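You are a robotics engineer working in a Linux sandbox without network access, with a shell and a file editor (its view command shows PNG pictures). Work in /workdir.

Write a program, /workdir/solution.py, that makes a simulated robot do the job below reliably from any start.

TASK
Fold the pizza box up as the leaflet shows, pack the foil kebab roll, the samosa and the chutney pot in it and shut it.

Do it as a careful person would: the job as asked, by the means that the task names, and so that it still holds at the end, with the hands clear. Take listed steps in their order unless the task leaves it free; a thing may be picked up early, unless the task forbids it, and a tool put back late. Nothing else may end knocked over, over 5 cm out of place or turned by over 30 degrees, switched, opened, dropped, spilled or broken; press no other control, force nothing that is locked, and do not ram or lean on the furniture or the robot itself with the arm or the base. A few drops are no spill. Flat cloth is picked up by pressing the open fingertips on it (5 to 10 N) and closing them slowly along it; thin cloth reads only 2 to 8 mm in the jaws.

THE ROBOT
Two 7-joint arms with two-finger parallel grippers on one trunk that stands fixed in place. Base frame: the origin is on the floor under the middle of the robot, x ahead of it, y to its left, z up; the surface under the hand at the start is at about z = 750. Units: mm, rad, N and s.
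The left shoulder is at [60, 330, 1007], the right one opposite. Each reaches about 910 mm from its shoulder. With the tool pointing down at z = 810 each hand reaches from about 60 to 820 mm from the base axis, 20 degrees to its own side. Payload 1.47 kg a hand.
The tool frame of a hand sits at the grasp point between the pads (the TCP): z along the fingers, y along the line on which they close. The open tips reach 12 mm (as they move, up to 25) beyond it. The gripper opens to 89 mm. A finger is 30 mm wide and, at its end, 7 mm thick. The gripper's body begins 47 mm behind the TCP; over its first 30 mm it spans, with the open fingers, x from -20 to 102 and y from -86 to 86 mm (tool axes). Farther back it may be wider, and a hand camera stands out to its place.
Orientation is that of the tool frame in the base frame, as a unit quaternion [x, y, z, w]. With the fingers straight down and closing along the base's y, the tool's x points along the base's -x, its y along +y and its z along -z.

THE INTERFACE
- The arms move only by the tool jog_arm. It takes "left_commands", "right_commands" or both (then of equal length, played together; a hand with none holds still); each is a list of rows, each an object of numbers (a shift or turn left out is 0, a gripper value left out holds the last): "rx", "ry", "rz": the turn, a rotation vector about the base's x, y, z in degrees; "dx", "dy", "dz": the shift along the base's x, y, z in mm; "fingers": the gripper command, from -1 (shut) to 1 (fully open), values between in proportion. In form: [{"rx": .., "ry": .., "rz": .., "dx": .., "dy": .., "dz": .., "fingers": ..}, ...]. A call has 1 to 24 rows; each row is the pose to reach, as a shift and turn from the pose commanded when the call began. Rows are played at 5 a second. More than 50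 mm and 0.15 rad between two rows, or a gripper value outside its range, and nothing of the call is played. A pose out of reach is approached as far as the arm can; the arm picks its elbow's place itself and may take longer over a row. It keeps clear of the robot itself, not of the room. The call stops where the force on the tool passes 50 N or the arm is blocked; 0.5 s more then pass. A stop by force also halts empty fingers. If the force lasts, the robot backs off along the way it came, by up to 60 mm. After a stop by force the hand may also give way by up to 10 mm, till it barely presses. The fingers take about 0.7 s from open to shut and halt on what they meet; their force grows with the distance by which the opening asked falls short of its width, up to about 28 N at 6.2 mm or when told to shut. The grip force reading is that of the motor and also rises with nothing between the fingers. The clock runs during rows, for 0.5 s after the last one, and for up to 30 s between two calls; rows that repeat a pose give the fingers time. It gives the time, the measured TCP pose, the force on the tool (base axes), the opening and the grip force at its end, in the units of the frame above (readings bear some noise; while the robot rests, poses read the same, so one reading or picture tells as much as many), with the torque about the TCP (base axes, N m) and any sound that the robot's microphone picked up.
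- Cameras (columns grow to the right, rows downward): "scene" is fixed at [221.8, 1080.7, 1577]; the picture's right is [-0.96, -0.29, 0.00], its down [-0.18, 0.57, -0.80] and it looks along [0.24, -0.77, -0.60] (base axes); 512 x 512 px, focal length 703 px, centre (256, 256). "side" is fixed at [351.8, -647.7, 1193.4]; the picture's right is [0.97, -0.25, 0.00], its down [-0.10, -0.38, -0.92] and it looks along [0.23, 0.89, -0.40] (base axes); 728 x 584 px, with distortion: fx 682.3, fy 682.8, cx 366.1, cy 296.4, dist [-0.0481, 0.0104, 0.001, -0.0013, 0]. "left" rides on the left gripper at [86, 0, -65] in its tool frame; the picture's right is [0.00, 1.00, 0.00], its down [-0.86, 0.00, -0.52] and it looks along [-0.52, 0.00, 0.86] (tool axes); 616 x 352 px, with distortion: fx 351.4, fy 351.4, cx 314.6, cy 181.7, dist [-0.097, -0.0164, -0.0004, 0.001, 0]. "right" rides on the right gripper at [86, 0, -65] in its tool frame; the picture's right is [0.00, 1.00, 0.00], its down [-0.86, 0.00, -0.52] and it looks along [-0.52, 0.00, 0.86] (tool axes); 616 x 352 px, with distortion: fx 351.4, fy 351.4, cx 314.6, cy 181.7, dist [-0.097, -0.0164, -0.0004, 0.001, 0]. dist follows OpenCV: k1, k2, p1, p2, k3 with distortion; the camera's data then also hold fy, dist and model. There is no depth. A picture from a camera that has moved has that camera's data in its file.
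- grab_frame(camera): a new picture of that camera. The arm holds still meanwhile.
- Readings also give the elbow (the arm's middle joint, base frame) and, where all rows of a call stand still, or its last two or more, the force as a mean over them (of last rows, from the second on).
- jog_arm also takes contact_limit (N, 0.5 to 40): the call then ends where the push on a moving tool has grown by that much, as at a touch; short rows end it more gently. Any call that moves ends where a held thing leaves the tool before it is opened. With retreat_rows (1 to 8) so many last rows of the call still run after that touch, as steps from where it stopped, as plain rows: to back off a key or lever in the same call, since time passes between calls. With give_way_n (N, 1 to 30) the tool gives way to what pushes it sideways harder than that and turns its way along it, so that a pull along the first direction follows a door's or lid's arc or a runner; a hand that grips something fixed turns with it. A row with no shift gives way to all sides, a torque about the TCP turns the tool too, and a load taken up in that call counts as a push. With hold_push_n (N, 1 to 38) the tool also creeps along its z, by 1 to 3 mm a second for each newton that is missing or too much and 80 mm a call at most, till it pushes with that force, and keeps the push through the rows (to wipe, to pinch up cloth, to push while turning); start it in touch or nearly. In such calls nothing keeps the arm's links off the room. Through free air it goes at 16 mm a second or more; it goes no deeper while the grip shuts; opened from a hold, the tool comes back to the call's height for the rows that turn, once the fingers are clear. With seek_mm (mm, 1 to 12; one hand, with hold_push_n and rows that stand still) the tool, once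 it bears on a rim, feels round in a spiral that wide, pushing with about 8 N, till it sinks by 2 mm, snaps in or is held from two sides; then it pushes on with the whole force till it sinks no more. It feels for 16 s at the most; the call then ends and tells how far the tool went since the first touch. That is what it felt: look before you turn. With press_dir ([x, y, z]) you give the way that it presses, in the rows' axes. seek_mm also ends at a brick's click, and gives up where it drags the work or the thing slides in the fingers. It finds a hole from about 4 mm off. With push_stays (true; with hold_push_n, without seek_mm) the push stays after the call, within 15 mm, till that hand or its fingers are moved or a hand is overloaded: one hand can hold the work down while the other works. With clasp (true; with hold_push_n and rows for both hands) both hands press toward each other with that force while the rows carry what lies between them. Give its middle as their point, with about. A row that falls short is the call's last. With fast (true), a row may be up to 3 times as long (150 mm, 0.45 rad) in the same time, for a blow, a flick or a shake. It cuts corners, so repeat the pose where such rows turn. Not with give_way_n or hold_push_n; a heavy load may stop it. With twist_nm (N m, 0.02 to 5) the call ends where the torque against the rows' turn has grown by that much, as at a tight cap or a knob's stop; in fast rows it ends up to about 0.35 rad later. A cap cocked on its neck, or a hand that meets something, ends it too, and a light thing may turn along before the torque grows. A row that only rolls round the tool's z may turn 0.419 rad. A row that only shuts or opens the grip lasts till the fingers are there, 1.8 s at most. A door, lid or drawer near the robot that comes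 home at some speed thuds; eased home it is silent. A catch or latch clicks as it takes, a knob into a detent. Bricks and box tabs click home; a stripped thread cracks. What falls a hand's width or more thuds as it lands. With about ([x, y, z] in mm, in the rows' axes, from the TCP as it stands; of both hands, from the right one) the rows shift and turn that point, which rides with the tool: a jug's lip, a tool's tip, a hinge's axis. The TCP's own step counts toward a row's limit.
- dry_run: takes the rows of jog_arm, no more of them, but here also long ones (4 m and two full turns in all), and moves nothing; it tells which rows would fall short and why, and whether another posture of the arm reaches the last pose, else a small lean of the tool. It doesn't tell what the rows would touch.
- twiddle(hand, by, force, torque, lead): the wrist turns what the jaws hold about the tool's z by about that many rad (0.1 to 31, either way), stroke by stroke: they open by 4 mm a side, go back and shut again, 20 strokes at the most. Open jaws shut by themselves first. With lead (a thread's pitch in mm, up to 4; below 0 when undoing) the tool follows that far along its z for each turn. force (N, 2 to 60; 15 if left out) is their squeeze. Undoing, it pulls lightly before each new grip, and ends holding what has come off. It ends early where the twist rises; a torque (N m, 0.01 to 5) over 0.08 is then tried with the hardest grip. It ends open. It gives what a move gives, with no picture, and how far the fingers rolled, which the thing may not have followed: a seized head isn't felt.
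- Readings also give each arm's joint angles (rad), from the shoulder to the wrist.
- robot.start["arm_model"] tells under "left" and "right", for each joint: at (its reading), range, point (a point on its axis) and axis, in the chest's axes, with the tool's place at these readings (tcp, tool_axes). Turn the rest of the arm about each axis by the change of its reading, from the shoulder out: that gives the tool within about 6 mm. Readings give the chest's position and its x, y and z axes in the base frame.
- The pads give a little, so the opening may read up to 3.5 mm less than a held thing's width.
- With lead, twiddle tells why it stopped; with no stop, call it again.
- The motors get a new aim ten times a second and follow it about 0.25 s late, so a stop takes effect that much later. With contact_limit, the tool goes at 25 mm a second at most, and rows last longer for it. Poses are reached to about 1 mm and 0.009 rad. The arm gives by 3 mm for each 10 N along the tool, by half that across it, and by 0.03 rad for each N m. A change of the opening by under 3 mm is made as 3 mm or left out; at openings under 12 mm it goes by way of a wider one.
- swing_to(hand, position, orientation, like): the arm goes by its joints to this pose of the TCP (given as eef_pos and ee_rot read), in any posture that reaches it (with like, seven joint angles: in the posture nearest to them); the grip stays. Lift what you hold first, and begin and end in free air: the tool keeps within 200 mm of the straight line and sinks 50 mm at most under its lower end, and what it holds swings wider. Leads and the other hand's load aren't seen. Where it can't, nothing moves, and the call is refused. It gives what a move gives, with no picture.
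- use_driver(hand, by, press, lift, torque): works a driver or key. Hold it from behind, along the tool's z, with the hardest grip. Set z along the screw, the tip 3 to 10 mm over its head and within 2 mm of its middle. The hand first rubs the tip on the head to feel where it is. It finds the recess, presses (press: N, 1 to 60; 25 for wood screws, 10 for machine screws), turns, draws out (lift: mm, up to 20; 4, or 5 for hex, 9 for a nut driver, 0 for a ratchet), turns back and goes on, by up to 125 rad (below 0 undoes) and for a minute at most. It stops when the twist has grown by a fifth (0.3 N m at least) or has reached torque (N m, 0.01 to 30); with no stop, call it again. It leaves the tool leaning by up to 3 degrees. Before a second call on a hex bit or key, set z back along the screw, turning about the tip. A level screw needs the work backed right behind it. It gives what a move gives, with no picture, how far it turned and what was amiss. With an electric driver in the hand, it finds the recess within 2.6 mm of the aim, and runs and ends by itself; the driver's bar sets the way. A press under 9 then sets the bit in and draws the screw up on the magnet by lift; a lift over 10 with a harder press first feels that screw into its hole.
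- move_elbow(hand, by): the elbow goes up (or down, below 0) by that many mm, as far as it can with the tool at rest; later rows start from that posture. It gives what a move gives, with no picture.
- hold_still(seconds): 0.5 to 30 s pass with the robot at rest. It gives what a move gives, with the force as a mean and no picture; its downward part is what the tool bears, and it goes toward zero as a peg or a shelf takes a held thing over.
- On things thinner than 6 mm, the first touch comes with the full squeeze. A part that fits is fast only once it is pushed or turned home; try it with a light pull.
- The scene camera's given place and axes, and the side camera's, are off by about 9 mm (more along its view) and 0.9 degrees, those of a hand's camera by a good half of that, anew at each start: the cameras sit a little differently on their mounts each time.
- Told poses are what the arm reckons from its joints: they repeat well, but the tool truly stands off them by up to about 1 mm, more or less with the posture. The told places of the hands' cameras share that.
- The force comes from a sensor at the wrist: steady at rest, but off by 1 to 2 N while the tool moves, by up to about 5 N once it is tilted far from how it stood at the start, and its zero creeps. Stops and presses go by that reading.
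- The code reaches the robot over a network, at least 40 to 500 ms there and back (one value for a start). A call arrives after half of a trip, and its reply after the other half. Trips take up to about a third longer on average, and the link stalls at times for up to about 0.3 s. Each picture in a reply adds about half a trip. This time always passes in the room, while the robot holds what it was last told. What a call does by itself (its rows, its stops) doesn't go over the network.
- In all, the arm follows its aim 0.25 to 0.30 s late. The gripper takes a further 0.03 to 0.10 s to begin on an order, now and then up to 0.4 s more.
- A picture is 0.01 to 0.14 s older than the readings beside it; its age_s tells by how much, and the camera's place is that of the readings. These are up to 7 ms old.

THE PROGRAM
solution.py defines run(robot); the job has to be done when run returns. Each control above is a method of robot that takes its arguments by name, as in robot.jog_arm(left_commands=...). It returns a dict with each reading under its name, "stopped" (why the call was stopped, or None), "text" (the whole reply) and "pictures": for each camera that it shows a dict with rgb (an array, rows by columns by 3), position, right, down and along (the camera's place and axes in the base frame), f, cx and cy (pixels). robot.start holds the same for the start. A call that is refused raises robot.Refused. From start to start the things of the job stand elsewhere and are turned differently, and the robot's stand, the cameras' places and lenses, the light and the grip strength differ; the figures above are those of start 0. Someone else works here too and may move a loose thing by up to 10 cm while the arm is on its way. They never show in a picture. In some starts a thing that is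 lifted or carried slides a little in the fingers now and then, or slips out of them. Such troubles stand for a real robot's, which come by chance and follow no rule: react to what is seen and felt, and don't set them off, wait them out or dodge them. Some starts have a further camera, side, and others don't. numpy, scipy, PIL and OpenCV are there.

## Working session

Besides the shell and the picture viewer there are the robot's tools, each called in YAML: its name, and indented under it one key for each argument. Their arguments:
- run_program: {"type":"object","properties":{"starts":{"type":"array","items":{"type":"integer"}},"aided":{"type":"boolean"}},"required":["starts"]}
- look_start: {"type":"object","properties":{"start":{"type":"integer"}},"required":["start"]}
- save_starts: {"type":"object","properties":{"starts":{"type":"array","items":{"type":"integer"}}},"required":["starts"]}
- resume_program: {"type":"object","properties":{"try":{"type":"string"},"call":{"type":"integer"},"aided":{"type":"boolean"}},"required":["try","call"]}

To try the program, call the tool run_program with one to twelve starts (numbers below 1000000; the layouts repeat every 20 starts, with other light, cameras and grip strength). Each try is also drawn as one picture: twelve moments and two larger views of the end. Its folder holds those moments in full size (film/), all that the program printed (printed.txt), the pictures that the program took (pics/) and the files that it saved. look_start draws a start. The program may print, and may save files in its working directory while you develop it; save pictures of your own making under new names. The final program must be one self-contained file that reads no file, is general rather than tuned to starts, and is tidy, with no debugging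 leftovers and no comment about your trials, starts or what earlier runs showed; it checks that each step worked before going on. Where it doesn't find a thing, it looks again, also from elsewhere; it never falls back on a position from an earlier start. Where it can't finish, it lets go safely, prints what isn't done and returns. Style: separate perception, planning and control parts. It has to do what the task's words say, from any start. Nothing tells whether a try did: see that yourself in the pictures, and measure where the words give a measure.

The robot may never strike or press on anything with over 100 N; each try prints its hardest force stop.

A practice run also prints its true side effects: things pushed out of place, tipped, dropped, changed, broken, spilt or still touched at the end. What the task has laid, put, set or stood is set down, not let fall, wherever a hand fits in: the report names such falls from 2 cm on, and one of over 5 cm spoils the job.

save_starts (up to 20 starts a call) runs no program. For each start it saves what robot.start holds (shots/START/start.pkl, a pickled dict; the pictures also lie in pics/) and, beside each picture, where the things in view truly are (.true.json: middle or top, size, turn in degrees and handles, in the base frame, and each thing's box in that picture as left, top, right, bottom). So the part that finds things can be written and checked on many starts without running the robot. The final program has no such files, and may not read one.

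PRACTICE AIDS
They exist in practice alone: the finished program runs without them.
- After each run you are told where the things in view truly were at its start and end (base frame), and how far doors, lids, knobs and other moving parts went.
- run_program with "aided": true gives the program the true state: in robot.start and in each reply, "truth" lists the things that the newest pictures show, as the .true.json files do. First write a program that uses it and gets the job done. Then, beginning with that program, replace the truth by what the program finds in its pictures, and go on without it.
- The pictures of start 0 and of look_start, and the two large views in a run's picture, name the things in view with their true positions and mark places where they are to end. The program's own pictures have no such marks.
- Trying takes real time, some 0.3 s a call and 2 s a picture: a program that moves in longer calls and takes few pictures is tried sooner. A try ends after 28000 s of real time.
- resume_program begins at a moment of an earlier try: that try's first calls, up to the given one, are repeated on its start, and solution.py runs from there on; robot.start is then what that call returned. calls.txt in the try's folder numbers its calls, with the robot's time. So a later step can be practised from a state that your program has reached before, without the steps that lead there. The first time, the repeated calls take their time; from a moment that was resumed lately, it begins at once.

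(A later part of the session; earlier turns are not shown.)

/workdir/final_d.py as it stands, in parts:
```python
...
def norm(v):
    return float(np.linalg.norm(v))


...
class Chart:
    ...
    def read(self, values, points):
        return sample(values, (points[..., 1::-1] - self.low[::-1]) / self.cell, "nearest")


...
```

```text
truly, at the start (base frame, mm): pizza box middle [481.0, 61.0, 751.0], turned 13.0 degrees; foil kebab roll middle [668.0, 46.0, 764.0], turned -98.0 degrees; pizza box inside top [481.0, 63.0, 753.0], turned 13.0 degrees; samosa middle [663.0, 188.0, 764.0], turned 109.0 degrees; chutney pot middle [646.0, -177.0, 764.0], turned 106.0 degrees; pizza box lid middle [427.0, 296.0, 751.0], turned to 0.0 degrees (shut 90.0, open 0.0); pizza box right lid wing middle [532.0, 324.0, 751.0], turned to 0.0 degrees (shut 90.0, open 0.0); pizza box back wall middle [454.0, 181.0, 751.0], turned to 0.0 degrees (shut 90.0, open 0.0); pizza box left lid wing middle [321.0, 276.0, 751.0], turned to 0.0 degrees (shut 90.0, open 0.0); pizza box lid flap middle [402.0, 407.0, 751.0], turned to 0.0 degrees (shut 90.0, open 0.0); pizza box right back ear middle [569.0, 207.0, 751.0], turned to 0.0 degrees (shut 90.0, open 0.0); pizza box left back ear middle [339.0, 154.0, 751.0], turned to 0.0 degrees (shut 90.0, open 0.0); tumbler middle [630.0, 395.0, 796.0], turned -90.0 degrees; toothpick holder middle [379.0, -261.0, 764.0], turned -46.0 degrees; holder cap middle [354.0, -284.0, 764.0], turned -49.0 degrees; pizza box left front ear middle [394.0, -85.0, 751.0], turned to -0.0 degrees (shut 90.0, open 0.0)
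truly, at the end (base frame, mm): pizza box middle [419.0, -50.0, 751.0], turned 9.0 degrees; foil kebab roll middle [455.0, -24.0, 767.0], turned -81.0 degrees; pizza box inside top [419.0, -48.0, 753.0], turned 9.0 degrees; samosa middle [372.0, -7.0, 767.0], turned 40.0 degrees; chutney pot middle [391.0, -80.0, 767.0], turned 25.0 degrees; holder cap middle [354.0, -284.0, 764.0], turned -49.0 degrees; toothpick holder middle [379.0, -261.0, 764.0], turned -46.0 degrees; pizza box wall top middle [434.0, -142.0, 804.0], turned to 93.6 degrees (shut 90.0, open 0.0); pizza box left front ear middle [373.0, -152.0, 778.0], turned to 89.6 degrees (shut 90.0, open 0.0); pizza box front wall middle [435.0, -145.0, 778.0], turned to 89.5 degrees (shut 90.0, open 0.0); pizza box inner wall middle [434.0, -138.0, 778.0], turned to 85.6 degrees (shut 90.0, open 0.0); pizza box lid flap middle [433.0, -131.0, 777.0], turned to 100.3 degrees (shut 90.0, open 0.0); curry plate middle [396.0, -417.0, 764.0], turned -50.0 degrees; jug lid middle [582.0, -502.0, 970.0], turned 28.0 degrees; pizza box left lid wing middle [332.0, -62.0, 780.0], turned to 88.0 degrees (shut 90.0, open 0.0); pizza box left side middle [329.0, -65.0, 778.0], turned to 89.9 degrees (shut 90.0, open 0.0)
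truly, parts that move: pizza box lid turns from 90 (shut) to 0 (open) degrees: 0 at the start, -1.3 to 91.4 on the way, 91.4 at the end; pizza box right lid wing turns from 90 (shut) to 0 (open) degrees: 0 at the start, 0 to 95.5 on the way, 88 at the end; pizza box back wall turns from 90 (shut) to 0 (open) degrees: 0 at the start, -0.1 to 90.5 on the way, 90.5 at the end; pizza box left lid wing turns from 90 (shut) to 0 (open) degrees: 0 at the start, 0 to 94.2 on the way, 88 at the end; pizza box lid flap turns from 90 (shut) to 0 (open) degrees: 0 at the start, 0 to 171.3 on the way, 100.3 at the end; pizza box right back ear turns from 90 (shut) to 0 (open) degrees: 0 at the start, -76.5 to 156.1 on the way, 90 at the end; pizza box left back ear turns from 90 (shut) to 0 (open) degrees: 0 at the start, -73.7 to 155.4 on the way, 90 at the end; pizza box left front ear turns from 90 (shut) to 0 (open) degrees: -0 at the start, -73.8 to 152 on the way, 89.6 at the end
The box is packed and shut.

start 158: the program ran to its end; ended at 1095 s after 601 calls; force stops 0; side effects: none; picture: runs/135_start158/film.png
truly, at the start (base frame, mm): pizza box middle [582.0, -84.0, 751.0], turned 23.0 degrees; foil kebab roll middle [781.0, -116.0, 764.0], turned 100.0 degrees; pizza box inside top [582.0, -82.0, 753.0], turned 23.0 degrees; samosa middle [757.0, 78.0, 764.0], turned -158.0 degrees; chutney pot middle [788.0, -232.0, 764.0], turned -94.0 degrees; toothpick holder middle [479.0, -311.0, 764.0], turned -46.0 degrees; holder cap middle [454.0, -334.0, 764.0], turned -49.0 degrees; pizza box left front ear middle [521.0, -242.0, 751.0], turned to -0.0 degrees (shut 90.0, open 0.0); peach saucer middle [645.0, -345.0, 761.0], turned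 -90.0 degrees; pizza box wall top middle [641.0, -225.0, 751.0], turned to -0.0 degrees (shut 90.0, open 0.0); pizza box inner wall middle [653.0, -252.0, 751.0], turned to -0.0 degrees (shut 90.0, open 0.0); pizza box front wall middle [630.0, -197.0, 751.0], turned to -0.0 degrees (shut 90.0, open 0.0); curry plate middle [496.0, -467.0, 764.0], turned -50.0 degrees; pizza box left side middle [473.0, -129.0, 751.0], turned to 0.0 degrees (shut 90.0, open 0.0); pizza box lid middle [489.0, 139.0, 751.0], turned to 0.0 degrees (shut 90.0, open 0.0); pizza box left lid wing middle [389.0, 101.0, 751.0], turned to 0.0 degrees (shut 90.0, open 0.0)
truly, at the end (base frame, mm): pizza box middle [523.0, 75.0, 751.0], turned 13.0 degrees; foil kebab roll middle [555.0, 101.0, 767.0], turned 104.0 degrees; pizza box inside top [522.0, 76.0, 753.0], turned 13.0 degrees; samosa middle [471.0, 109.0, 767.0], turned 104.0 degrees; chutney pot middle [494.0, 42.0, 767.0], turned -142.0 degrees; holder cap middle [454.0, -334.0, 764.0], turned -49.0 degrees; toothpick holder middle [479.0, -311.0, 764.0], turned -46.0 degrees; pizza box left back ear middle [440.0, 151.0, 778.0], turned to 90.0 degrees (shut 90.0, open 0.0); pizza box back wall middle [500.0, 168.0, 778.0], turned to 90.5 degrees (shut 90.0, open 0.0); pizza box right back ear middle [561.0, 180.0, 778.0], turned to 90.0 degrees (shut 90.0, open 0.0); curry plate middle [496.0, -467.0, 764.0], turned -50.0 degrees; pizza box left front ear middle [484.0, -31.0, 778.0], turned to 89.6 degrees (shut 90.0, open 0.0); pizza box left lid wing middle [437.0, 56.0, 781.0], turned to 88.0 degrees (shut 90.0, open 0.0); pizza box lid middle [522.0, 79.0, 802.0], turned to 91.2 degrees (shut 90.0, open 0.0); pizza box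 left side middle [434.0, 53.0, 778.0], turned to 89.9 degrees (shut 90.0, open 0.0); pizza box wall top middle [544.0, -16.0, 804.0], turned to 93.5 degrees (shut 90.0, open 0.0)
truly, parts that move: pizza box left front ear turns from 90 (shut) to 0 (open) degrees: -0 at the start, -76.7 to 151.1 on the way, 89.6 at the end; pizza box wall top turns from 90 (shut) to 0 (open) degrees: -0 at the start, -0 to 98 on the way, 93.5 at the end; pizza box inner wall turns from 90 (shut) to 0 (open) degrees: -0 at the start, -0 to 109.1 on the way, 85.8 at the end; pizza box front wall turns from 90 (shut) to 0 (open) degrees: -0 at the start, -0.1 to 90.6 on the way, 89.5 at the end; pizza box left side turns from 90 (shut) to 0 (open) degrees: 0 at the start, 0 to 160.5 on the way, 89.9 at the end; pizza box lid turns from 90 (shut) to 0 (open) degrees: 0 at the start, -1 to 91.2 on the way, 91.2 at the end; pizza box left lid wing turns from 90 (shut) to 0 (open) degrees: 0 at the start, -0.5 to 94.2 on the way, 88 at the end; pizza box lid flap turns from 90 (shut) to 0 (open) degrees: 0 at the start, 0 to 170.7 on the way, 99.4 at the end
The box is packed and shut.

start 159: the program ran to its end; ended at 967 s after 592 calls; force stops 0; side effects: none; picture: runs/135_start159/film.png
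truly, at the start (base frame, mm): pizza box middle [465.0, 43.0, 751.0], turned 25.0 degrees; foil kebab roll middle [687.0, 94.0, 764.0], turned -80.0 degrees; pizza box inside top [464.0, 44.0, 753.0], turned 25.0 degrees; samosa middle [615.0, 278.0, 764.0], turned 127.0 degrees; chutney pot middle [689.0, -121.0, 764.0], turned -179.0 degrees; pizza box back wall middle [412.0, 154.0, 751.0], turned to -0.0 degrees (shut 90.0, open 0.0); pizza box lid middle [361.0, 261.0, 751.0], turned to 0.0 degrees (shut 90.0, open 0.0); pizza box right back ear middle [519.0, 204.0, 751.0], turned to 0.0 degrees (shut 90.0, open 0.0); pizza box right lid wing middle [458.0, 310.0, 751.0], turned to 0.0 degrees (shut 90.0, open 0.0); pizza box left back ear middle [306.0, 103.0, 751.0], turned to 0.0 degrees (shut 90.0, open 0.0); pizza box left lid wing middle [262.0, 218.0, 751.0], turned to 0.0 degrees (shut 90.0, open 0.0); pizza box right side middle [571.0, 93.0, 751.0], turned to -0.0 degrees (shut 90.0, open 0.0); pizza box left front ear middle [410.0, -118.0, 751.0], turned to -0.0 degrees (shut 90.0, open 0.0); pizza box lid flap middle [313.0, 363.0, 751.0], turned to 0.0 degrees (shut 90.0, open 0.0); toothpick holder middle [379.0, -211.0, 764.0], turned -46.0 degrees; pizza box left side middle [358.0, -8.0, 751.0], turned to 0.0 degrees (shut 90.0, open 0.0)
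truly, at the end (base frame, mm): pizza box middle [419.0, -50.0, 751.0], turned 10.0 degrees; foil kebab roll middle [451.0, -23.0, 767.0], turned -79.0 degrees; pizza box inside top [419.0, -49.0, 753.0], turned 10.0 degrees; samosa middle [371.0, -12.0, 767.0], turned 100.0 degrees; chutney pot middle [390.0, -80.0, 767.0], turned 131.0 degrees; holder cap middle [354.0, -234.0, 764.0], turned -49.0 degrees; pizza box wall top middle [436.0, -142.0, 804.0], turned to 93.6 degrees (shut 90.0, open 0.0); toothpick holder middle [379.0, -211.0, 764.0], turned -46.0 degrees; jug lid middle [582.0, -452.0, 970.0], turned 28.0 degrees; pizza box left front ear middle [374.0, -153.0, 778.0], turned to 89.6 degrees (shut 90.0, open 0.0); curry plate middle [396.0, -367.0, 764.0], turned -50.0 degrees; pizza box front wall middle [436.0, -146.0, 778.0], turned to 89.5 degrees (shut 90.0, open 0.0); pizza box inner wall middle [435.0, -139.0, 778.0], turned to 85.6 degrees (shut 90.0, open 0.0); pizza box lid flap middle [434.0, -132.0, 778.0], turned to 99.0 degrees (shut 90.0, open 0.0); pizza box left lid wing middle [332.0, -64.0, 781.0], turned to 88.0 degrees (shut 90.0, open 0.0); pizza box left side middle [329.0, -67.0, 778.0], turned to 89.9 degrees (shut 90.0, open 0.0)
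truly, parts that move: pizza box back wall turns from 90 (shut) to 0 (open) degrees: -0 at the start, -0.1 to 90.5 on the way, 90.5 at the end; pizza box lid turns from 90 (shut) to 0 (open) degrees: 0 at the start, -1.1 to 91.1 on the way, 91.1 at the end; pizza box right back ear turns from 90 (shut) to 0 (open) degrees: 0 at the start, -77 to 152.2 on the way, 90 at the end; pizza box right lid wing turns from 90 (shut) to 0 (open) degrees: 0 at the start, 0 to 96.1 on the way, 88 at the end; pizza box left back ear turns from 90 (shut) to 0 (open) degrees: 0 at the start, -74.5 to 153.3 on the way, 90 at the end; pizza box left lid wing turns from 90 (shut) to 0 (open) degrees: 0 at the start, 0 to 95 on the way, 88 at the end; pizza box right side turns from 90 (shut) to 0 (open) degrees: -0 at the start, -0 to 160.6 on the way, 89.9 at the end; pizza box left front ear turns from 90 (shut) to 0 (open) degrees: -0 at the start, -74.6 to 152.7 on the way, 89.6 at the end
The box is packed and shut.
```

```bash
cd /workdir
ls runs/135_start148/film; cat mont.py; python3 -c "
from PIL import Image
print(Image.open('runs/135_start148/film.png').size)"
```

```text
00_0s.png
01_39s.png
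02_88s.png
03_130s.png
04_186s.png
05_258s.png
06_402s.png
07_553s.png
08_681s.png
09_802s.png
10_992s.png
11_1147s.png
import sys,cv2,glob,numpy as np
# mont.py out cols scale files...
out,cols,sc=sys.argv[1],int(sys.argv[2]),float(sys.argv[3])
ims=[]
for f in sys.argv[4:]:
    im=cv2.imread(f); im=(255*(im/255.)**0.8).astype(np.uint8)
    k=sc*616/im.shape[1] if im.shape[0]==352 else sc*352/im.shape[0]*1.0
    im=cv2.resize(im,None,fx=k,fy=k,interpolation=cv2.INTER_AREA if k<1 else cv2.INTER_CUBIC)
    cv2.putText(im,f.split('/')[-1][:-4],(3,14),0,.45,(0,255,255)); ims.append(im)
H=max(i.shape[0] for i in ims); W=max(i.shape[1] for i in ims)
ims=[np.pad(i,((0,H-i.shape[0]),(0,W-i.shape[1]),(0,0))) for i in ims]
ims+=[np.zeros_like(ims[0])]*(-len(ims)%cols)
cv2.imwrite(out,np.vstack([np.hstack(ims[i:i+cols]) for i in range(0,len(ims),cols)]))
(1280, 1000)
```

```bash
cd /workdir; python3 mont.py v.png 4 1.0 runs/135_start1*/film/11_*; python3 -c "
from PIL import Image
print(Image.open('v.png').size)"
```

```text
(2252, 1056)
```

View /workdir/v.png

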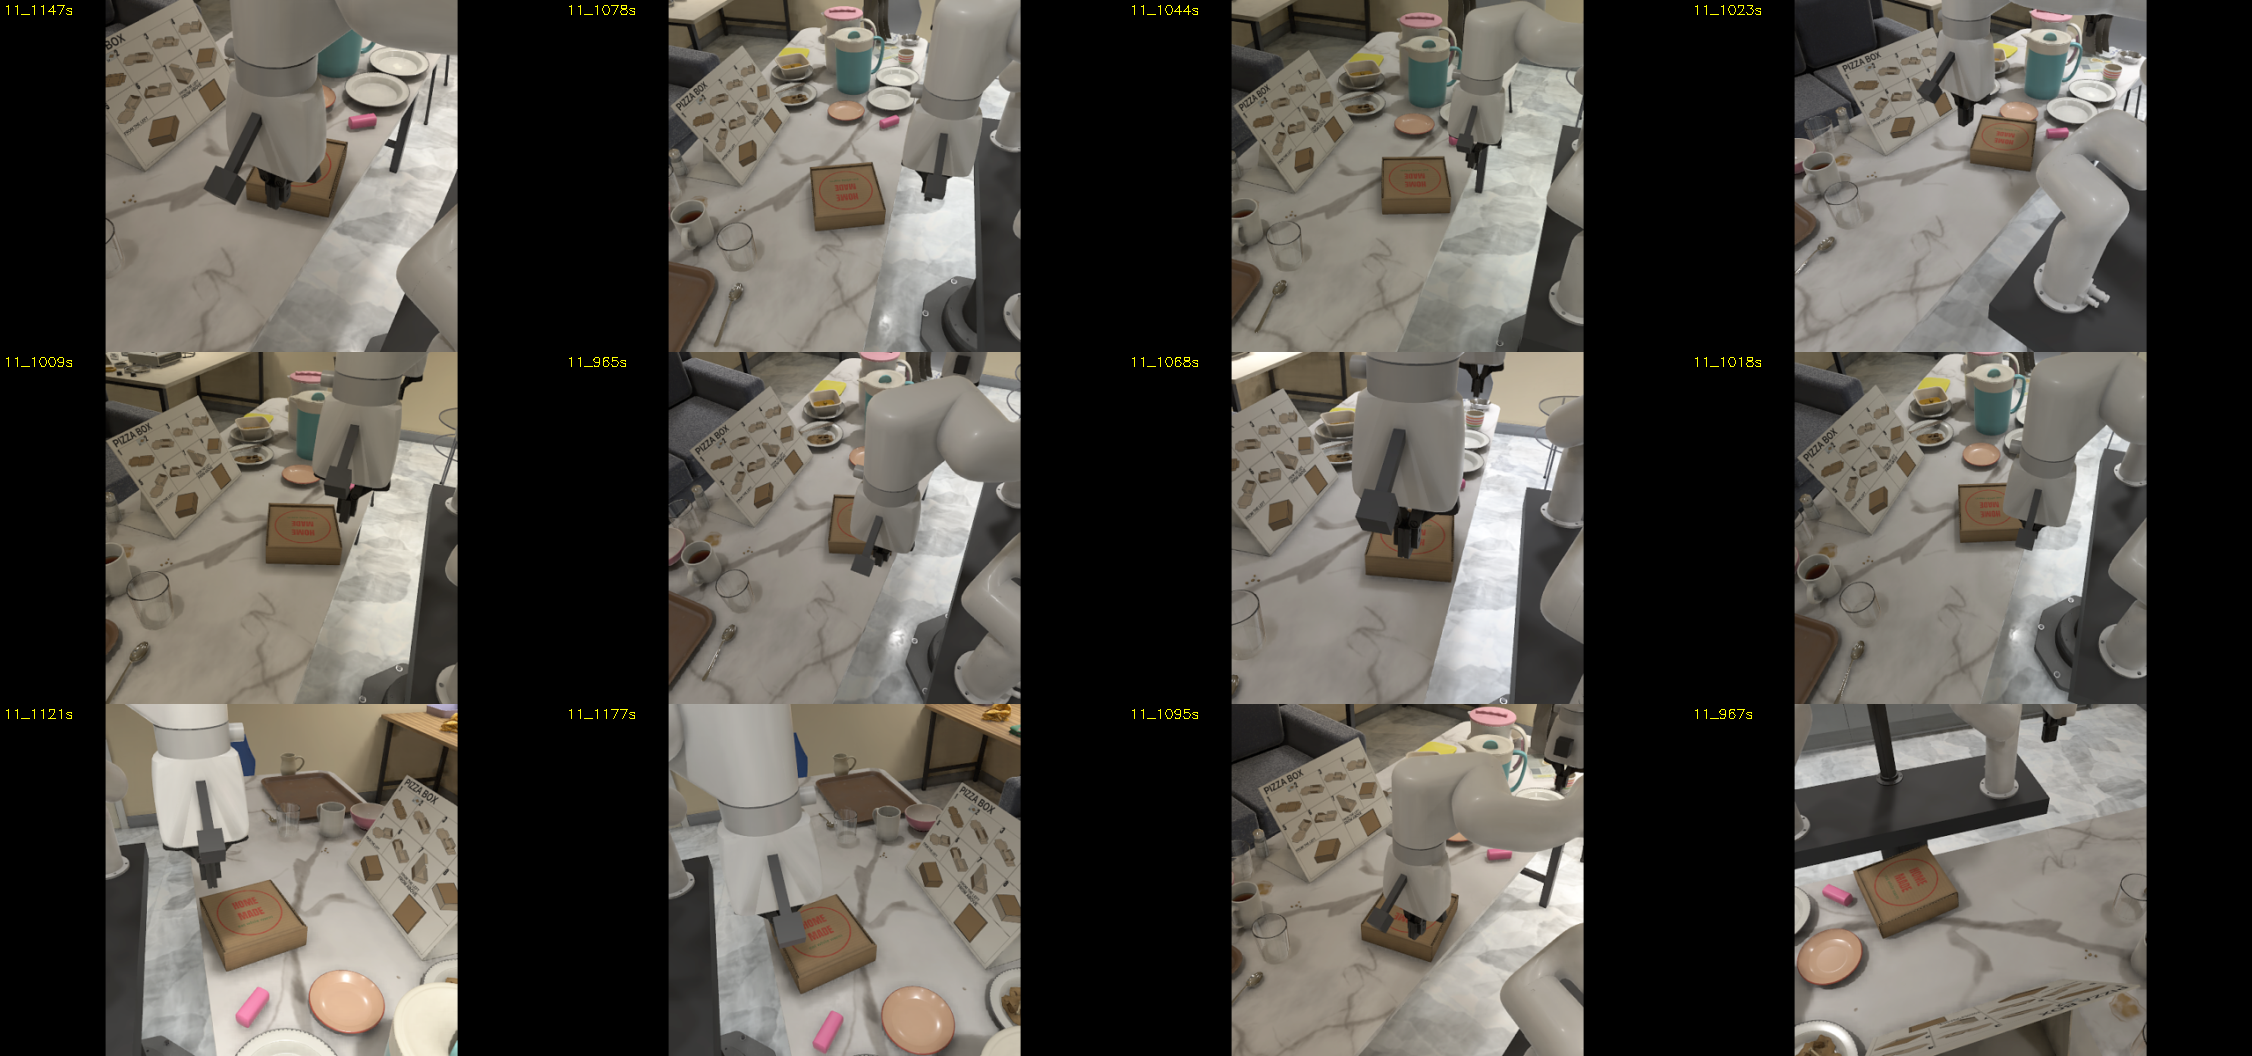

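```bash
cd /workdir; cat e4.py; echo ------; cat mky.py | head -60; ls runs | awk -F_ '$1>=91 && $1<=103 || $1>=124 && $1<=130' | tr '\n' ' '
```

```text
def experiment(job):
    rig = job.rig; job.watch.survey(); kind = KINDS[0]; robot = rig.robot
    take, put = job.close_in(kind); hand = take.hand
    rig.move(hand, take.pose(58, back=55), gap=58)
    rig.move(hand, take.pose(58, back=5), step=6, contact_limit=4)
    rig.move(hand, take.pose(30.5), gap=41)
    print(hand, 'calls', DEV['calls'])
    def wait(s=0.5):
        rig.wait(s); return f"{rig.gap(hand)}/{rig.squeeze(hand)}"
    t = rig.reading['t']
    rig.act('twiddle', hand=hand, by=-0.15, force=2.5, lead=-1)
    print(rig.reading['t'] - t, rig.gap(hand), rig.squeeze(hand), [l for l in rig.reading['text'].split('\n') if not l.startswith(('left_', 'right_', 'chest'))], wait(), wait(), DEV['truth'][kind.name])
    rig.aim[hand] = rig.pose(hand)
    rig.shift(hand, 15 * UP, step=6); print(wait(), DEV['truth'][kind.name]['centre'])
    rig.shift(hand, -15 * UP, step=6); rig.set_gap(hand, 50); rig.move(hand, take.pose(58, back=55))
------
import sys
open('solution.py','w').write('''
import numpy as np, cv2
from scipy.spatial.transform import Rotation
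def run(robot):
    A,B,N,seed,level=%s; hand='right'; rng=np.random.default_rng(seed)
    r=robot.start
    R=Rotation.from_quat(r[hand+'_ee_rot']).as_matrix(); off=0; out=[]; low=0
    def go(g,d=0,dz=0): return robot.jog_arm(**{hand+'_commands':[dict(dx=float(y[0]*d),dy=float(y[1]*d),dz=dz,fingers=2*g/88.8-1)]})
    def tr(r):
        t=r['truth']; t=t['things'] if isinstance(t,dict) else t
        return [x for x in t if 'roll' in x['name']][0]
    robot.grab_frame(camera=hand); y=R[:,1]*[1,1,0]; y/=np.linalg.norm(y)
    if level:
        r=go(52); t=tr(r); a=np.radians(t['yaw']); x=np.array([np.cos(a),np.sin(a),0]); x*=np.sign(x@R[:,0]); z=np.array([0,0,-1.]); G=np.c_[x,np.cross(z,x),z]; y=G[:,1]
        v=Rotation.from_matrix(G@R.T).as_rotvec(degrees=True); d=np.array([*t['centre'][:2],750+level+25])-r[hand+'_eef_pos']
        r=robot.jog_arm(**{hand+'_commands':[dict(zip(('dx','dy','dz','rx','ry','rz'),map(float,np.r_[d,v]*k))) for k in (.25,.5,.75,1)]})
        print(r[hand+'_eef_pos'],r[hand+'_ft_force'],r['stopped'])
    G=[]
    for i in range(N):
        new=rng.uniform(-1,1); r=go(A,new-off); off=new; t0=r['t']
        for b in np.atleast_1d(B): r=go(float(b))
        s='!' if r['stopped'] else ''; dt=r['t']-t0
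        g,f=r[hand+'_finger_gap'],r[hand+'_gripper_force']; G.append((g,f))
        out.append(f"{s}{g}/{f}/{tr(r)['tilt']}")
        low=low+1 if g+f/0.6<34.3 else 0
        if low>2: break
    print(A,B,len(out),np.percentile(G,[0,5,25,50,75,95,100],axis=0).T.round(1).tolist(),' '.join(out[:12]),'..',' '.join(out[12:][-12:]))
    go(50)
'''%sys.argv[1])
091_start44 092_start44 093_start44 094_start44 095_start44 096_start44 097_start44 098_start44 099_start44 100_start44 101_start44 102_start41 102_start42 102_start43 102_start44 102_start46 102_start48 102_start51 102_start54 102_start55 102_start56 102_start57 102_start59 103_start41 103_start43 103_start44 103_start51 103_start56 103_start59 124_start139 125_start139 126_start139 127_start139 127_start57 128_start139 129_start44 130_start133 130_start144 
```

```bash
cd /workdir; for d in runs/09[2-9]_* runs/10[0-3]_* runs/12[4-8]_*; do echo "== ${d#runs/}: $(grep -v '^$' $d/printed.txt | cut -c1-420 | head -4)"; done | cut -c1-520; cat e1.py | head -40
```

```text
== 092_start44: 88.8 28.4/0.1(1.3)>29.6/1.5 29.2/1.8(1.4)>29.2/1.8 30.8/0.4(1.4)>30.8/0.9 30.8/1.0(1.6)>30.8/0.6 30.8/0.9(1.3)>30.8/1.2 29.6/1.8(1.4)>29.6/1.8
82 30.4/1.6(1.4)>30.4/1.1 30.4/1.7(1.3)>30.4/0.8 30.8/1.5(0.8)>30.8/1.0 30.4/5.0(0.8)>28.8/2.7 30.8/1.2(0.8)>30.8/0.9 30.8/1.6(1.0)>30.8/0.6
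75 30.4/0.6(1.4)>30.4/1.3 26.8/13.8(1.1)>31.2/2.0 30.4/1.1(1.4)>30.4/0.6 30.4/0.9(1.3)>30.4/0.8 28.8/2.3(1.4)>28.4/1.7 30.8/0.5(1.3)>30.8/0.7
68 29.2/2.0(1.4)>29.2/1.4 30.4/1.3(0.9)>30.4/0.9 30.4/0.7(1.4)>30.8/0.7 30.0/1.3(1.4)>30.0/1.0 30.4/1.1(1.3)>30.4/0.6 30.4/0.4(1.4)>30.4/0.5
== 093_start44: (41, 30.5) 8 [[28.8, 30.2, 31.0, 31.6, 31.6], [0.6, 1.2, 3.0, 3.7, 14.6]] 4:28.4/20.2(1.0) 5:30.8/0.4(1.0) 6:29.6/0.9(1.2) 7:!31.2/1.3(1.5) 4
== 094_start44: (41, (28, 31.5)) 10 [[27.8, 30.4, 32.0, 32.0, 32.0], [0.6, 0.8, 0.9, 3.8, 8.6], [30.0, 31.6, 32.0, 32.0, 32.0], [0.6, 0.8, 1.3, 1.5, 4.9], [1.2, 1.4, 1.7, 1.9, 2.0]] 0:30.0/4.5(1.3)>30.0/5.0 1:30.0/5.5(1.2)>30.0/4.7 2:26.0/11.2(1.9)>31.6/1.5 3:32.0/0.8(1.7)>32.0/1.3 .. 4:32.0/0.9(1.4)>32.0/0.9 5:32.0/0.7(1.7)>32.0/0.4 7:32.0/1.7(2.0)>32.0/0.8 8:31.6/0.6(1.4)>31.6/1.3 9:32.0/0.9(1.8)>32.0/0.8 9
== 095_start44: (41, 35.3, 30.5) 8 [[28.5, 29.4, 30.4, 31.2, 31.5], [1.1, 1.8, 2.6, 3.8, 5.1], [28.8, 29.4, 30.4, 31.2, 31.5], [0.5, 1.7, 2.3, 3.2, 5.0], [1.0, 1.0, 1.0, 1.1, 1.3]] 0:!31.6/2.6(1.1)>31.6/2.7 1:30.0/5.2(1.0)>30.0/5.2 2:!31.2/3.4(1.0)>31.2/2.5 3:29.6/4.9(1.1)>29.6/4.6 .. 4:!31.2/1.8(1.4)>31.2/1.8 5:28.4/2.5(1.0)>28.8/2.1 6:30.8/0.8(1.0)>30.8/0.0 7:28.8/1.6(1.0)>28.8/1.3 8
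== 096_start44: 
== 097_start44: (46, 29) 3 [[28.1, 28.6, 29.2, 29.8, 30.3], [0.8, 1.2, 1.7, 1.8, 2.0], [28.1, 28.6, 29.2, 29.6, 29.9], [0.4, 1.0, 1.7, 1.8, 1.8], [1.6, 1.7, 1.8, 1.8, 1.8]] 0:28.0/2.0(1.8)>28.0/1.8 1:29.2/0.7(1.6)>29.2/0.3 2:!30.4/1.7(1.8)>30.0/1.7 .. 3
== 098_start44: (41, 31.6) 4 [[30.5, 30.7, 31.4, 32.0, 32.0], [0.9, 1.1, 1.4, 1.8, 2.5], [30.8, 30.8, 31.4, 32.0, 32.0], [0.9, 1.0, 1.2, 1.8, 2.3], [1.2, 1.3, 1.4, 1.5, 1.5]] 0:32.0/2.7(1.3)>32.0/2.5 1:!30.4/1.5(1.5)>30.8/1.5 2:32.0/0.9(1.2)>32.0/0.9 3:!30.8/1.2(1.5)>30.8/1.0 .. 4
== 099_start44: 43 33 5 !34.0/1.7 32.8/0.5 33.2/1.4 !32.0/0.9 33.6/0.6 lift 32.8 0.0 [0.1, 0.1, -0.1]
== 100_start44: [688.9, 50.6, 783.3] [[0.24, -0.95, 0.21], [-0.97, -0.24, 0.0], [0.05, -0.21, -0.98]]
0 [([693.0, 51.0, 764.0], -76.0, 0, [750.0, 778.0])] 34.0 1.4 [-0.2, -0.2, 0.3] [([693.0, 51.0, 764.0], -76.0, 2, [750.0, 779.0])] stopped in row 1 (right hand): the held thing left the tool; the commanded pose is now the
1 [([693.0, 51.0, 764.0], -76.0, 0, [750.0, 778.0])] 32.8 0.7 [0.4, 0.2, 0.3] [([692.0, 51.0, 766.0], -76.0, 10, [750.0, 783.0])] None
2 [([694.0, 52.0, 764.0], -76.0, 0, [750.0, 778.0])] 33.2 0.3 [0.4, 0.2, 0.4] [([694.0, 52.0, 766.0], -76.0, 8, [750.0, 783.0])] None
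== 101_start44: [689.9, 49.6, 778.8] [0.3, 0.0, 0.3] None
41 31 3 [[30.8, 30.8, 31.0, 31.2, 31.4, 31.6, 31.6], [0.9, 0.9, 1.0, 1.0, 1.2, 1.3, 1.3]] !31.6/0.9/0 30.8/1.3/2 31.2/1.0/2 .. 
== 102_start41: PLAN (43, 33) lean [0. 0.] n 4 w [35.1 35.2 38.5] 34.9 !34.5/0.1(1.5) 33.6/1.0(1.0) 32.9/1.4(1.2) 33.1/1.1(1.0)
second (30.8, 1.6, 55.1, '!')
lift 30.8 0.9 -1.4 779.0
== 102_start42: PLAN (43, 33) lean [2. 4.] n 70 w [35.  35.8 36.9] 35.6 33.6/1.8(1.4) 33.1/1.6(1.4) 33.6/1.1(1.4) 33.1/1.5(1.3)
second (31.2, 3.0, 443.4, '')
lift 31.2 3.1 -1.8 779.0
== 102_start43: PLAN (43, 33) lean [ 0. -4.] n 2 w [35.4 35.4 35.4] 34.3 !34.0/0.8(1.9) 33.2/0.6(1.2)
second (30.4, 3.2, 49.6, '')
lift 30.4 3.4 -3.1 780.0
== 102_start44: PLAN (40.5, 30.5) lean [0. 0.] n 6 w [35.8 35.9 37. ] 31.6 31.6/2.6(1.2) 31.6/2.5(1.2) 31.6/3.5(1.2) !30.8/0.3(1.7)
lift 30.8 0.7 -0.1 764.0
== 102_start46: PLAN (43, 33) lean [ 3. -8.] n 10 w [35.2 35.6 39.4] 34.3 32.4/1.9(1.3) !32.4/2.3(1.2) 33.5/1.0(1.2) 33.1/1.0(1.1)
second (30.4, 2.9, 87.9, '')
lift 30.4 3.8 -1.2 780.0
== 102_start48: PLAN (39.5, 36.3, 33.1) lean [-2.  8.] n 16 w [35.  35.5 36.5] 34.7 33.2/1.4(1.1) 33.2/1.4(1.2) 33.2/1.5(1.2) 32.7/1.3(1.1)
second (31.3, 3.4, 136.3, '')
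lift 31.3 2.8 -1.6 781.0
== 102_start51: PLAN (39.5, 36.3, 33.1) lean [-2.  4.] n 2 w [35.2 35.2 35.2] 34.9 33.6/0.9(1.8) !33.6/0.9(1.7)
second (30.4, 0.8, 58.5, '!')
lift 30.4 1.1 -0.7 770.0
== 102_start54: PLAN (39.5, 36.3, 33.1) lean [1. 4.] n 10 w [35.4 35.8 36.6] 35.0 32.6/1.7(1.3) 32.6/2.0(1.4) 32.6/2.2(1.4) 32.6/0.8(1.4)
lift 32.6 1.6 -2.0 779.0
== 102_start55: PLAN (39.5, 36.3, 33.1) lean [-3.  8.] n 2 w [36.7 36.7 36.7] 34.6 !33.6/1.5(1.4) 32.3/1.4(1.2)
lift 32.3 1.0 -1.4 769.0
== 102_start56: PLAN (40.5, 30.5) lean [5. 6.] n 14 w [35.4 36.2 37.4] 32.5 31.6/3.2(1.2) 31.6/2.6(1.0) 30.7/4.1(1.1) !31.3/0.9(1.6)
lift 28.8 2.1 -1.6 780.0
== 102_start57: PLAN (40.5, 30.5) lean [0. 4.] n 70 w [35.6 36.3 37. ] 36.2 31.7/3.3(1.0) 31.7/3.2(1.0) 31.7/2.9(1.0) 31.7/2.7(1.0)
lift 51.7 0.0 -0.2 764.0
== 102_start59: PLAN (40.5, 30.5) lean [0. 0.] n 5 w [35.4 35.6 35.9] 33.3 32.0/2.3(1.2) 30.8/2.3(1.6) 32.0/2.2(1.0) 33.5/0.4(1.8)
lift 30.8 1.1 -0.8 779.0
== 103_start41: PLAN (42.2, 32.2) n 12 [[33.6, 33.8, 34.4, 36.5], [0.3, 1.1, 1.3, 2.8], [0.3, 1.0, 1.3, 2.0], [-12.0, -9.5, -1.0, 0.0]] 9 1:!32.9/1.1(1.6)>32.9/1.0z-1 4:32.0/1.1(1.2)>32.0/1.3z-1 5:32.4/1.2(1.0)>32.4/1.3z0 6:!33.1/2.8(1.6)>32.9/1.4z-5 7:32.4/1.2(1.0)>32.4/0.3z-10 8:!32.9/0.3(1.6)>33.1/1.3z-12 9:31.5/1.9(1.0)>31.5/1.1z-2 10:31.5/1.4(1.2)>31.5/1.3z0 .. 8:!32.9/0.3(1.6)>33.1/1.3z-12 9:31.5/1.9(1.0)>31.5/1.1z-2 10:31.5/1
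== 103_start43: PLAN (42.2, 32.2) n 11 [[31.2, 33.1, 34.4, 36.1], [0.1, 0.5, 1.5, 2.6], [1.0, 1.1, 1.3, 2.3], [-11.0, -11.0, 0.0, 1.0]] 7 4:!33.2/0.8(1.8)>33.2/1.1z-11 5:32.5/1.2(1.2)>32.5/1.1z-6 6:31.6/1.6(1.3)>31.3/1.3z0 7:!32.8/0.5(1.9)>32.5/1.5z-8 8:27.5/0.1(1.2)>32.8/1.2z-11 9:32.5/0.8(1.0)>32.5/1.0z-7 10:30.8/1.5(1.5)>30.8/1.3z0 .. 7:!32.8/0.5(1.9)>32.5/1.5z-8 8:27.5/0.1(1.2)>32.8/1.2z-11 9:32.5/0.8(1.0)>32.5/1.0z-7 10:30.8/1.
== 103_start44: PLAN (42.2, 32.2) n 7 [[33.7, 33.9, 35.9, 36.4], [0.6, 0.8, 2.1, 2.7], [0.4, 0.6, 1.6, 2.5], [-12.0, -11.4, 0.0, 0.0]] 3 4:!32.4/0.9(1.5)>32.4/1.2z-11 5:32.4/1.2(1.0)>32.4/0.4z-11 6:33.2/0.6(1.0)>32.8/0.7z-12 .. 3:32.8/2.1(1.2)>32.8/2.2z0 4:!32.4/0.9(1.5)>32.4/1.2z-11 5:32.4/1.2(1.0)>32.4/0.4z-11 6:33.2/0.6(1.0)>32.8/0.7z-12
== 103_start51: PLAN (42.2, 32.2) n 3 [[32.6, 32.6, 32.6, 32.7], [0.0, 0.0, 0.1, 0.1], [0.0, 0.0, 0.1, 0.1], [-12.0, -12.0, -12.0, -12.0]] 3 0:32.5/0.0(1.3)>32.5/0.1z-12 1:32.5/0.1(1.4)>32.5/0.1z-12 2:32.5/0.1(1.3)>32.5/0.0z-12 .. 0:32.5/0.0(1.3)>32.5/0.1z-12 1:32.5/0.1(1.4)>32.5/0.1z-12 2:32.5/0.1(1.3)>32.5/0.0z-12
== 103_start56: PLAN (42.2, 32.2) n 15 [[33.0, 33.2, 35.6, 36.7], [0.3, 1.2, 1.8, 2.8], [0.3, 1.3, 1.6, 3.1], [-11.0, 0.0, 1.0, 1.0]] 3 12:!32.5/0.3(1.6)>32.5/0.3z-11 13:30.7/1.6(1.2)>30.7/1.3z1 14:31.3/1.4(1.3)>30.7/1.4z0 .. 11:32.9/1.1(1.2)>32.9/1.9z1 12:!32.5/0.3(1.6)>32.5/0.3z-11 13:30.7/1.6(1.2)>30.7/1.3z1 14:31.3/1.4(1.3)>30.7/1.4z0
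== 103_start59: PLAN (42.2, 32.2) n 20 [[33.0, 33.3, 35.0, 42.5], [0.0, 0.1, 1.4, 13.6], [0.1, 0.6, 1.2, 1.9], [-12.0, -12.0, -11.5, 0.0]] 13 6:32.0/5.9(1.0)>32.8/1.1z-4 8:!32.8/0.1(1.6)>33.1/1.1z-12 9:32.8/0.6(1.0)>32.8/1.4z-12 10:32.4/1.3(1.0)>32.4/1.4z-5 11:39.8/2.1(1.6)>32.8/1.3z-12 12:32.4/1.1(1.0)>32.8/1.2z-11 13:!32.8/0.4(1.5)>33.1/0.8z-12 14:!32.4/0.0(1.5)>32.8/0.7z-12 .. 16:32.8/1.2(1.0)>32.4/0.8z-12 17:32.8/0.7(1.0)>32.8/0
== 124_start139: {'stopped': None, 't': 883.1, 'left_eef_pos': [682.5, 96.2, 783.6], 'left_ft_force': [1.0, -0.5, 1.7], 'left_finger_gap': 31.4, 'left_gripper_force': 2.6, 'right_eef_pos': [330.1, -269.8, 1079.6], 'right_ft_force': [0.0, 0.1, 0.1], 'right_finger_gap': 0.0, 'right_gripper_force': 20.4}
{'left_finger_gap': 31.4, 'left_gripper_force': 2.7, 'right_finger_gap': 0.0, 'right_gripper_force': 20.3}
== 125_start139: {'stopped': None, 't': 887.9, 'left_eef_pos': [563.0, 41.6, 858.9], 'left_ft_force': [0.8, -0.1, -0.8], 'left_finger_gap': 31.4, 'left_gripper_force': 2.4, 'right_eef_pos': [330.0, -269.7, 1079.8], 'right_ft_force': [0.0, -0.2, 0.2], 'right_finger_gap': 0.0, 'right_gripper_force': 20.9}
{'left_finger_gap': 31.4, 'left_gripper_force': 3.2, 'right_finger_gap': 0.0, 'right_gripper_force': 20.3}
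== 126_start139: {'stopped': None, 't': 938.2, 'left_eef_pos': [645.2, 76.4, 782.4], 'left_ft_force': [0.5, -0.1, 0.0], 'left_finger_gap': 30.0, 'left_gripper_force': 0.1, 'right_eef_pos': [330.0, -269.9, 1079.9], 'right_ft_force': [0.2, -0.1, 0.2], 'right_finger_gap': 0.0, 'right_gripper_force': 20.4}
{'left_finger_gap': 30.0, 'left_gripper_force': 0.1, 'right_finger_gap': 0.0, 'right_gripper_force': 20.3}
== 127_start139: 
== 127_start57: 
== 128_start139: 50.3/18.1(1.4) 50.3/18.3
False -2 52.3 52.5/0.1(1.2) 52.5/0.0 52.5/0.1 52.5/0.0
False -2 52.3 52.5/0.0(1.2) 52.5/0.1 52.5/0.0 52.5/0.1
False -1 51.3 51.1/0.1(1.2) 51.1/0.1 51.1/0.0 51.1/0.0

import re
def experiment(job):
    rig = job.rig
    rig.play({h: [rig.aim[h]] for h in HANDS}, 0)
    for hand in HANDS:
        rig.park(OTHER[hand])
        for heading in ((180, 195) if hand == 'left' else (180, 195, -90)):
            for y in ((60, 130, 200, 260, 330, 400) if hand == 'left' else (60, 0, -70, -140, -210)):
                try: rig.swing(hand, (vec(440, y, 930), pointing_down(heading)))
                except Setback as e:
                    log('NOSWING', hand, heading, y, e); continue
                out = []
                for z in (774, 810, 850, 944):
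                    xs = np.arange(430, 195, -10)
                    rows = [rig.row(hand, (vec(x, y, z), pointing_down(heading)), None) for x in xs]
                    r = rig.robot.dry_run(**{hand + '_commands': rows})
                    t = r['text']
                    if not out and y in (60,): log('TXT', t[:400])
                    m = re.search(r'row[s]? (\d+)', t)
                    why = 'body' if 'body' in t else 'joint' if 'joint' in t else ''
                    out.append(f"z{z}: x{xs[int(m.group(1)) - 1] if m and 'short' in t else '-'} {why}")
                log('MAP', hand, heading, y, *out, rig.joints(hand).round(2).tolist())
        rig.park(hand)
```

```bash
cd /workdir
cat > mkz.py <<'EOF'
import sys
open('solution.py','w').write('''
import numpy as np
from scipy.spatial.transform import Rotation
def run(robot):
    O=dict(dict(W=58,A=40.5,B=30.5,off=0,yaw=0,N=30,hand='right',dz=0,dx=0,seed=0,mv=0,up=0),**dict(%s)); hand=O['hand']
    r=robot.start; R=Rotation.from_quat(r[hand+'_ee_rot']).as_matrix(); y=R[:,1]*[1,1,0]; y/=np.linalg.norm(y); x=np.cross(y,[0,0,1.])
    def go(g,d=np.zeros(3),rz=0): return robot.jog_arm(**{hand+'_commands':[dict(dx=float(d[0]),dy=float(d[1]),dz=float(d[2]),rz=float(rz),fingers=2*g/88.8-1)]})
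    for i in range(O['seed']): go(44+4*(i%%2))
    go(50,x*O['dx']+[0,0,O['dz']]); out=[]; ev=0
    for i in range(O['N']):
        s=(-1)**i
        if O['W']: go(O['W'])
        r=go(O['A'],y*s*O['off']+[0,0,O['up']]-x*O['mv']*s,s*O['yaw']*(1 if i else .5)*1); t0=r['t']; f0=r[hand+'_gripper_force']
        r=go(O['B'],x*O['mv']*s-[0,0,O['up']]); g,f=r[hand+'_finger_gap'],r[hand+'_gripper_force']
        bad=bool(r['stopped']) or g+f/0.6<34.3 or f>6
        out.append(f"{'!' if r['stopped'] else ''}{'*' if bad else ''}{g}/{f}({r['t']-t0:.1f})"+('c' if f0>.4 else '')); ev+=bad
        if ev>1: break
    print(O,len(out),' '.join(out))
    go(50)
'''%sys.argv[1])
EOF
python3 mkz.py "N=30"
```

```text
(no output)
```

resume_program:
  try: "091_start44"
  call: 13
  aided: true

```text
start 44: the program ran to its end; ended at 35 s after 14 calls; force stops 0; side effects: kebab roll broken; picture: runs/136_start44/film.png
truly, at the start (base frame, mm): pizza box middle [477.0, 23.0, 751.0], turned 11.0 degrees; foil kebab roll middle [693.0, 51.0, 764.0], turned -76.0 degrees; pizza box inside top [477.0, 25.0, 753.0], turned 11.0 degrees; samosa middle [680.0, 164.0, 764.0], turned 103.0 degrees; chutney pot middle [665.0, -167.0, 764.0], turned 25.0 degrees; toothpick holder middle [379.0, -261.0, 764.0], turned -46.0 degrees; pizza box left front ear middle [384.0, -119.0, 751.0], turned to -0.0 degrees (shut 90.0, open 0.0); pizza box inner wall middle [511.0, -156.0, 751.0], turned to -0.0 degrees (shut 90.0, open 0.0); pizza box wall top middle [506.0, -127.0, 751.0], turned to -0.0 degrees (shut 90.0, open 0.0); holder cap middle [354.0, -284.0, 764.0], turned -49.0 degrees; pizza box front wall middle [500.0, -98.0, 751.0], turned to -0.0 degrees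 (shut 90.0, open 0.0); pizza box back wall middle [455.0, 144.0, 751.0], turned to 0.0 degrees (shut 90.0, open 0.0); pizza box lid middle [433.0, 260.0, 751.0], turned to 0.0 degrees (shut 90.0, open 0.0); pizza box left lid wing middle [326.0, 244.0, 751.0], turned to 0.0 degrees (shut 90.0, open 0.0); pizza box left back ear middle [339.0, 122.0, 751.0], turned to 0.0 degrees (shut 90.0, open 0.0); peach saucer middle [545.0, -295.0, 761.0], turned -90.0 degrees
truly, at the end (base frame, mm): pizza box middle [477.0, 23.0, 751.0], turned 11.0 degrees; foil kebab roll middle [696.0, 52.0, 764.0], turned -76.0 degrees; pizza box inside top [477.0, 25.0, 753.0], turned 11.0 degrees; samosa middle [680.0, 164.0, 764.0], turned 103.0 degrees; chutney pot middle [665.0, -167.0, 764.0], turned 25.0 degrees; pizza box right side middle [594.0, 45.0, 751.0], turned to -0.0 degrees (shut 90.0, open 0.0); pizza box right front ear middle [616.0, -75.0, 751.0], turned to -0.0 degrees (shut 90.0, open 0.0); pizza box right back ear middle [571.0, 165.0, 751.0], turned to 0.0 degrees (shut 90.0, open 0.0); box leaflet middle [839.0, -35.0, 878.0], turned -90.0 degrees; bread crumb middle [710.0, 250.0, 752.0], turned -90.0 degrees; pizza box front wall middle [500.0, -98.0, 751.0], turned to -0.0 degrees (shut 90.0, open 0.0); pizza box back wall middle [455.0, 144.0, 751.0], turned to 0.0 degrees (shut 90.0, open 0.0); pizza box wall top middle [506.0, -127.0, 751.0], turned to -0.0 degrees (shut 90.0, open 0.0); pizza box inner wall middle [511.0, -156.0, 751.0], turned to -0.0 degrees (shut 90.0, open 0.0); pizza box right lid wing middle [538.0, 284.0, 751.0], turned to 0.0 degrees (shut 90.0, open 0.0); salt shaker middle [960.0, 150.0, 794.0], turned -90.0 degrees
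truly, parts that move: pizza box left front ear turns from 90 (shut) to 0 (open) degrees: -0 at the start, -0 to -0 on the way, -0 at the end; pizza box inner wall turns from 90 (shut) to 0 (open) degrees: -0 at the start, -0 to -0 on the way, -0 at the end; pizza box wall top turns from 90 (shut) to 0 (open) degrees: -0 at the start, -0 to -0 on the way, -0 at the end; pizza box front wall turns from 90 (shut) to 0 (open) degrees: -0 at the start, -0 to -0 on the way, -0 at the end; pizza box back wall turns from 90 (shut) to 0 (open) degrees: 0 at the start, 0 to 0 on the way, 0 at the end; pizza box lid turns from 90 (shut) to 0 (open) degrees: 0 at the start, 0 to 0 on the way, 0 at the end; pizza box left lid wing turns from 90 (shut) to 0 (open) degrees: 0 at the start, 0 to 0 on the way, 0 at the end; pizza box left back ear turns from 90 (shut) to 0 (open) degrees: 0 at the start, 0 to 0 on the way, 0 at the end
{'W': 58, 'A': 40.5, 'B': 30.5, 'off': 0, 'yaw': 0, 'N': 30, 'hand': 'right', 'dz': 0, 'dx': 0, 'seed': 0, 'mv': 0, 'up': 0} 4 31.2/2.8(1.0) 31.6/3.1(1.0) *27.6/17.1(1.6)c *30.4/0.3(1.0)
```

```bash
cd /workdir; cat runs/136_start44/calls.txt | tail -15; python3 - <<'EOF'
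s=open('mkz.py').read()
s=s.replace("""        if O['W']: go(O['W'])
""","""        if O['W']: r=go(O['W'])
        tw=r['t']
""").replace("""; f0=r[hand+'_gripper_force']""","""; f0=r[hand+'_gripper_force']; pre=f"[{r[hand+'_finger_gap']}/{f0}({t0-tw:.1f}){'!' if r['stopped'] else ''}]" """).replace("""+('c' if f0>.4 else ''))""","""+(pre if f0>.3 or bad or O.get('v') else ''))""")
open('mkz.py','w').write(s)
EOF
python3 mkz.py "N=30,v=1"
```

```text
13 20.1 s jog_arm
14 21.1 s jog_arm
15 22.1 s jog_arm
16 23.1 s jog_arm
17 24.1 s jog_arm
18 25.1 s jog_arm
19 26.1 s jog_arm
20 27.1 s jog_arm
21 28.1 s jog_arm
22 29.3 s jog_arm
23 30.9 s jog_arm
24 31.9 s jog_arm
25 32.9 s jog_arm
26 33.9 s jog_arm
27 34.9 s jog_arm
```

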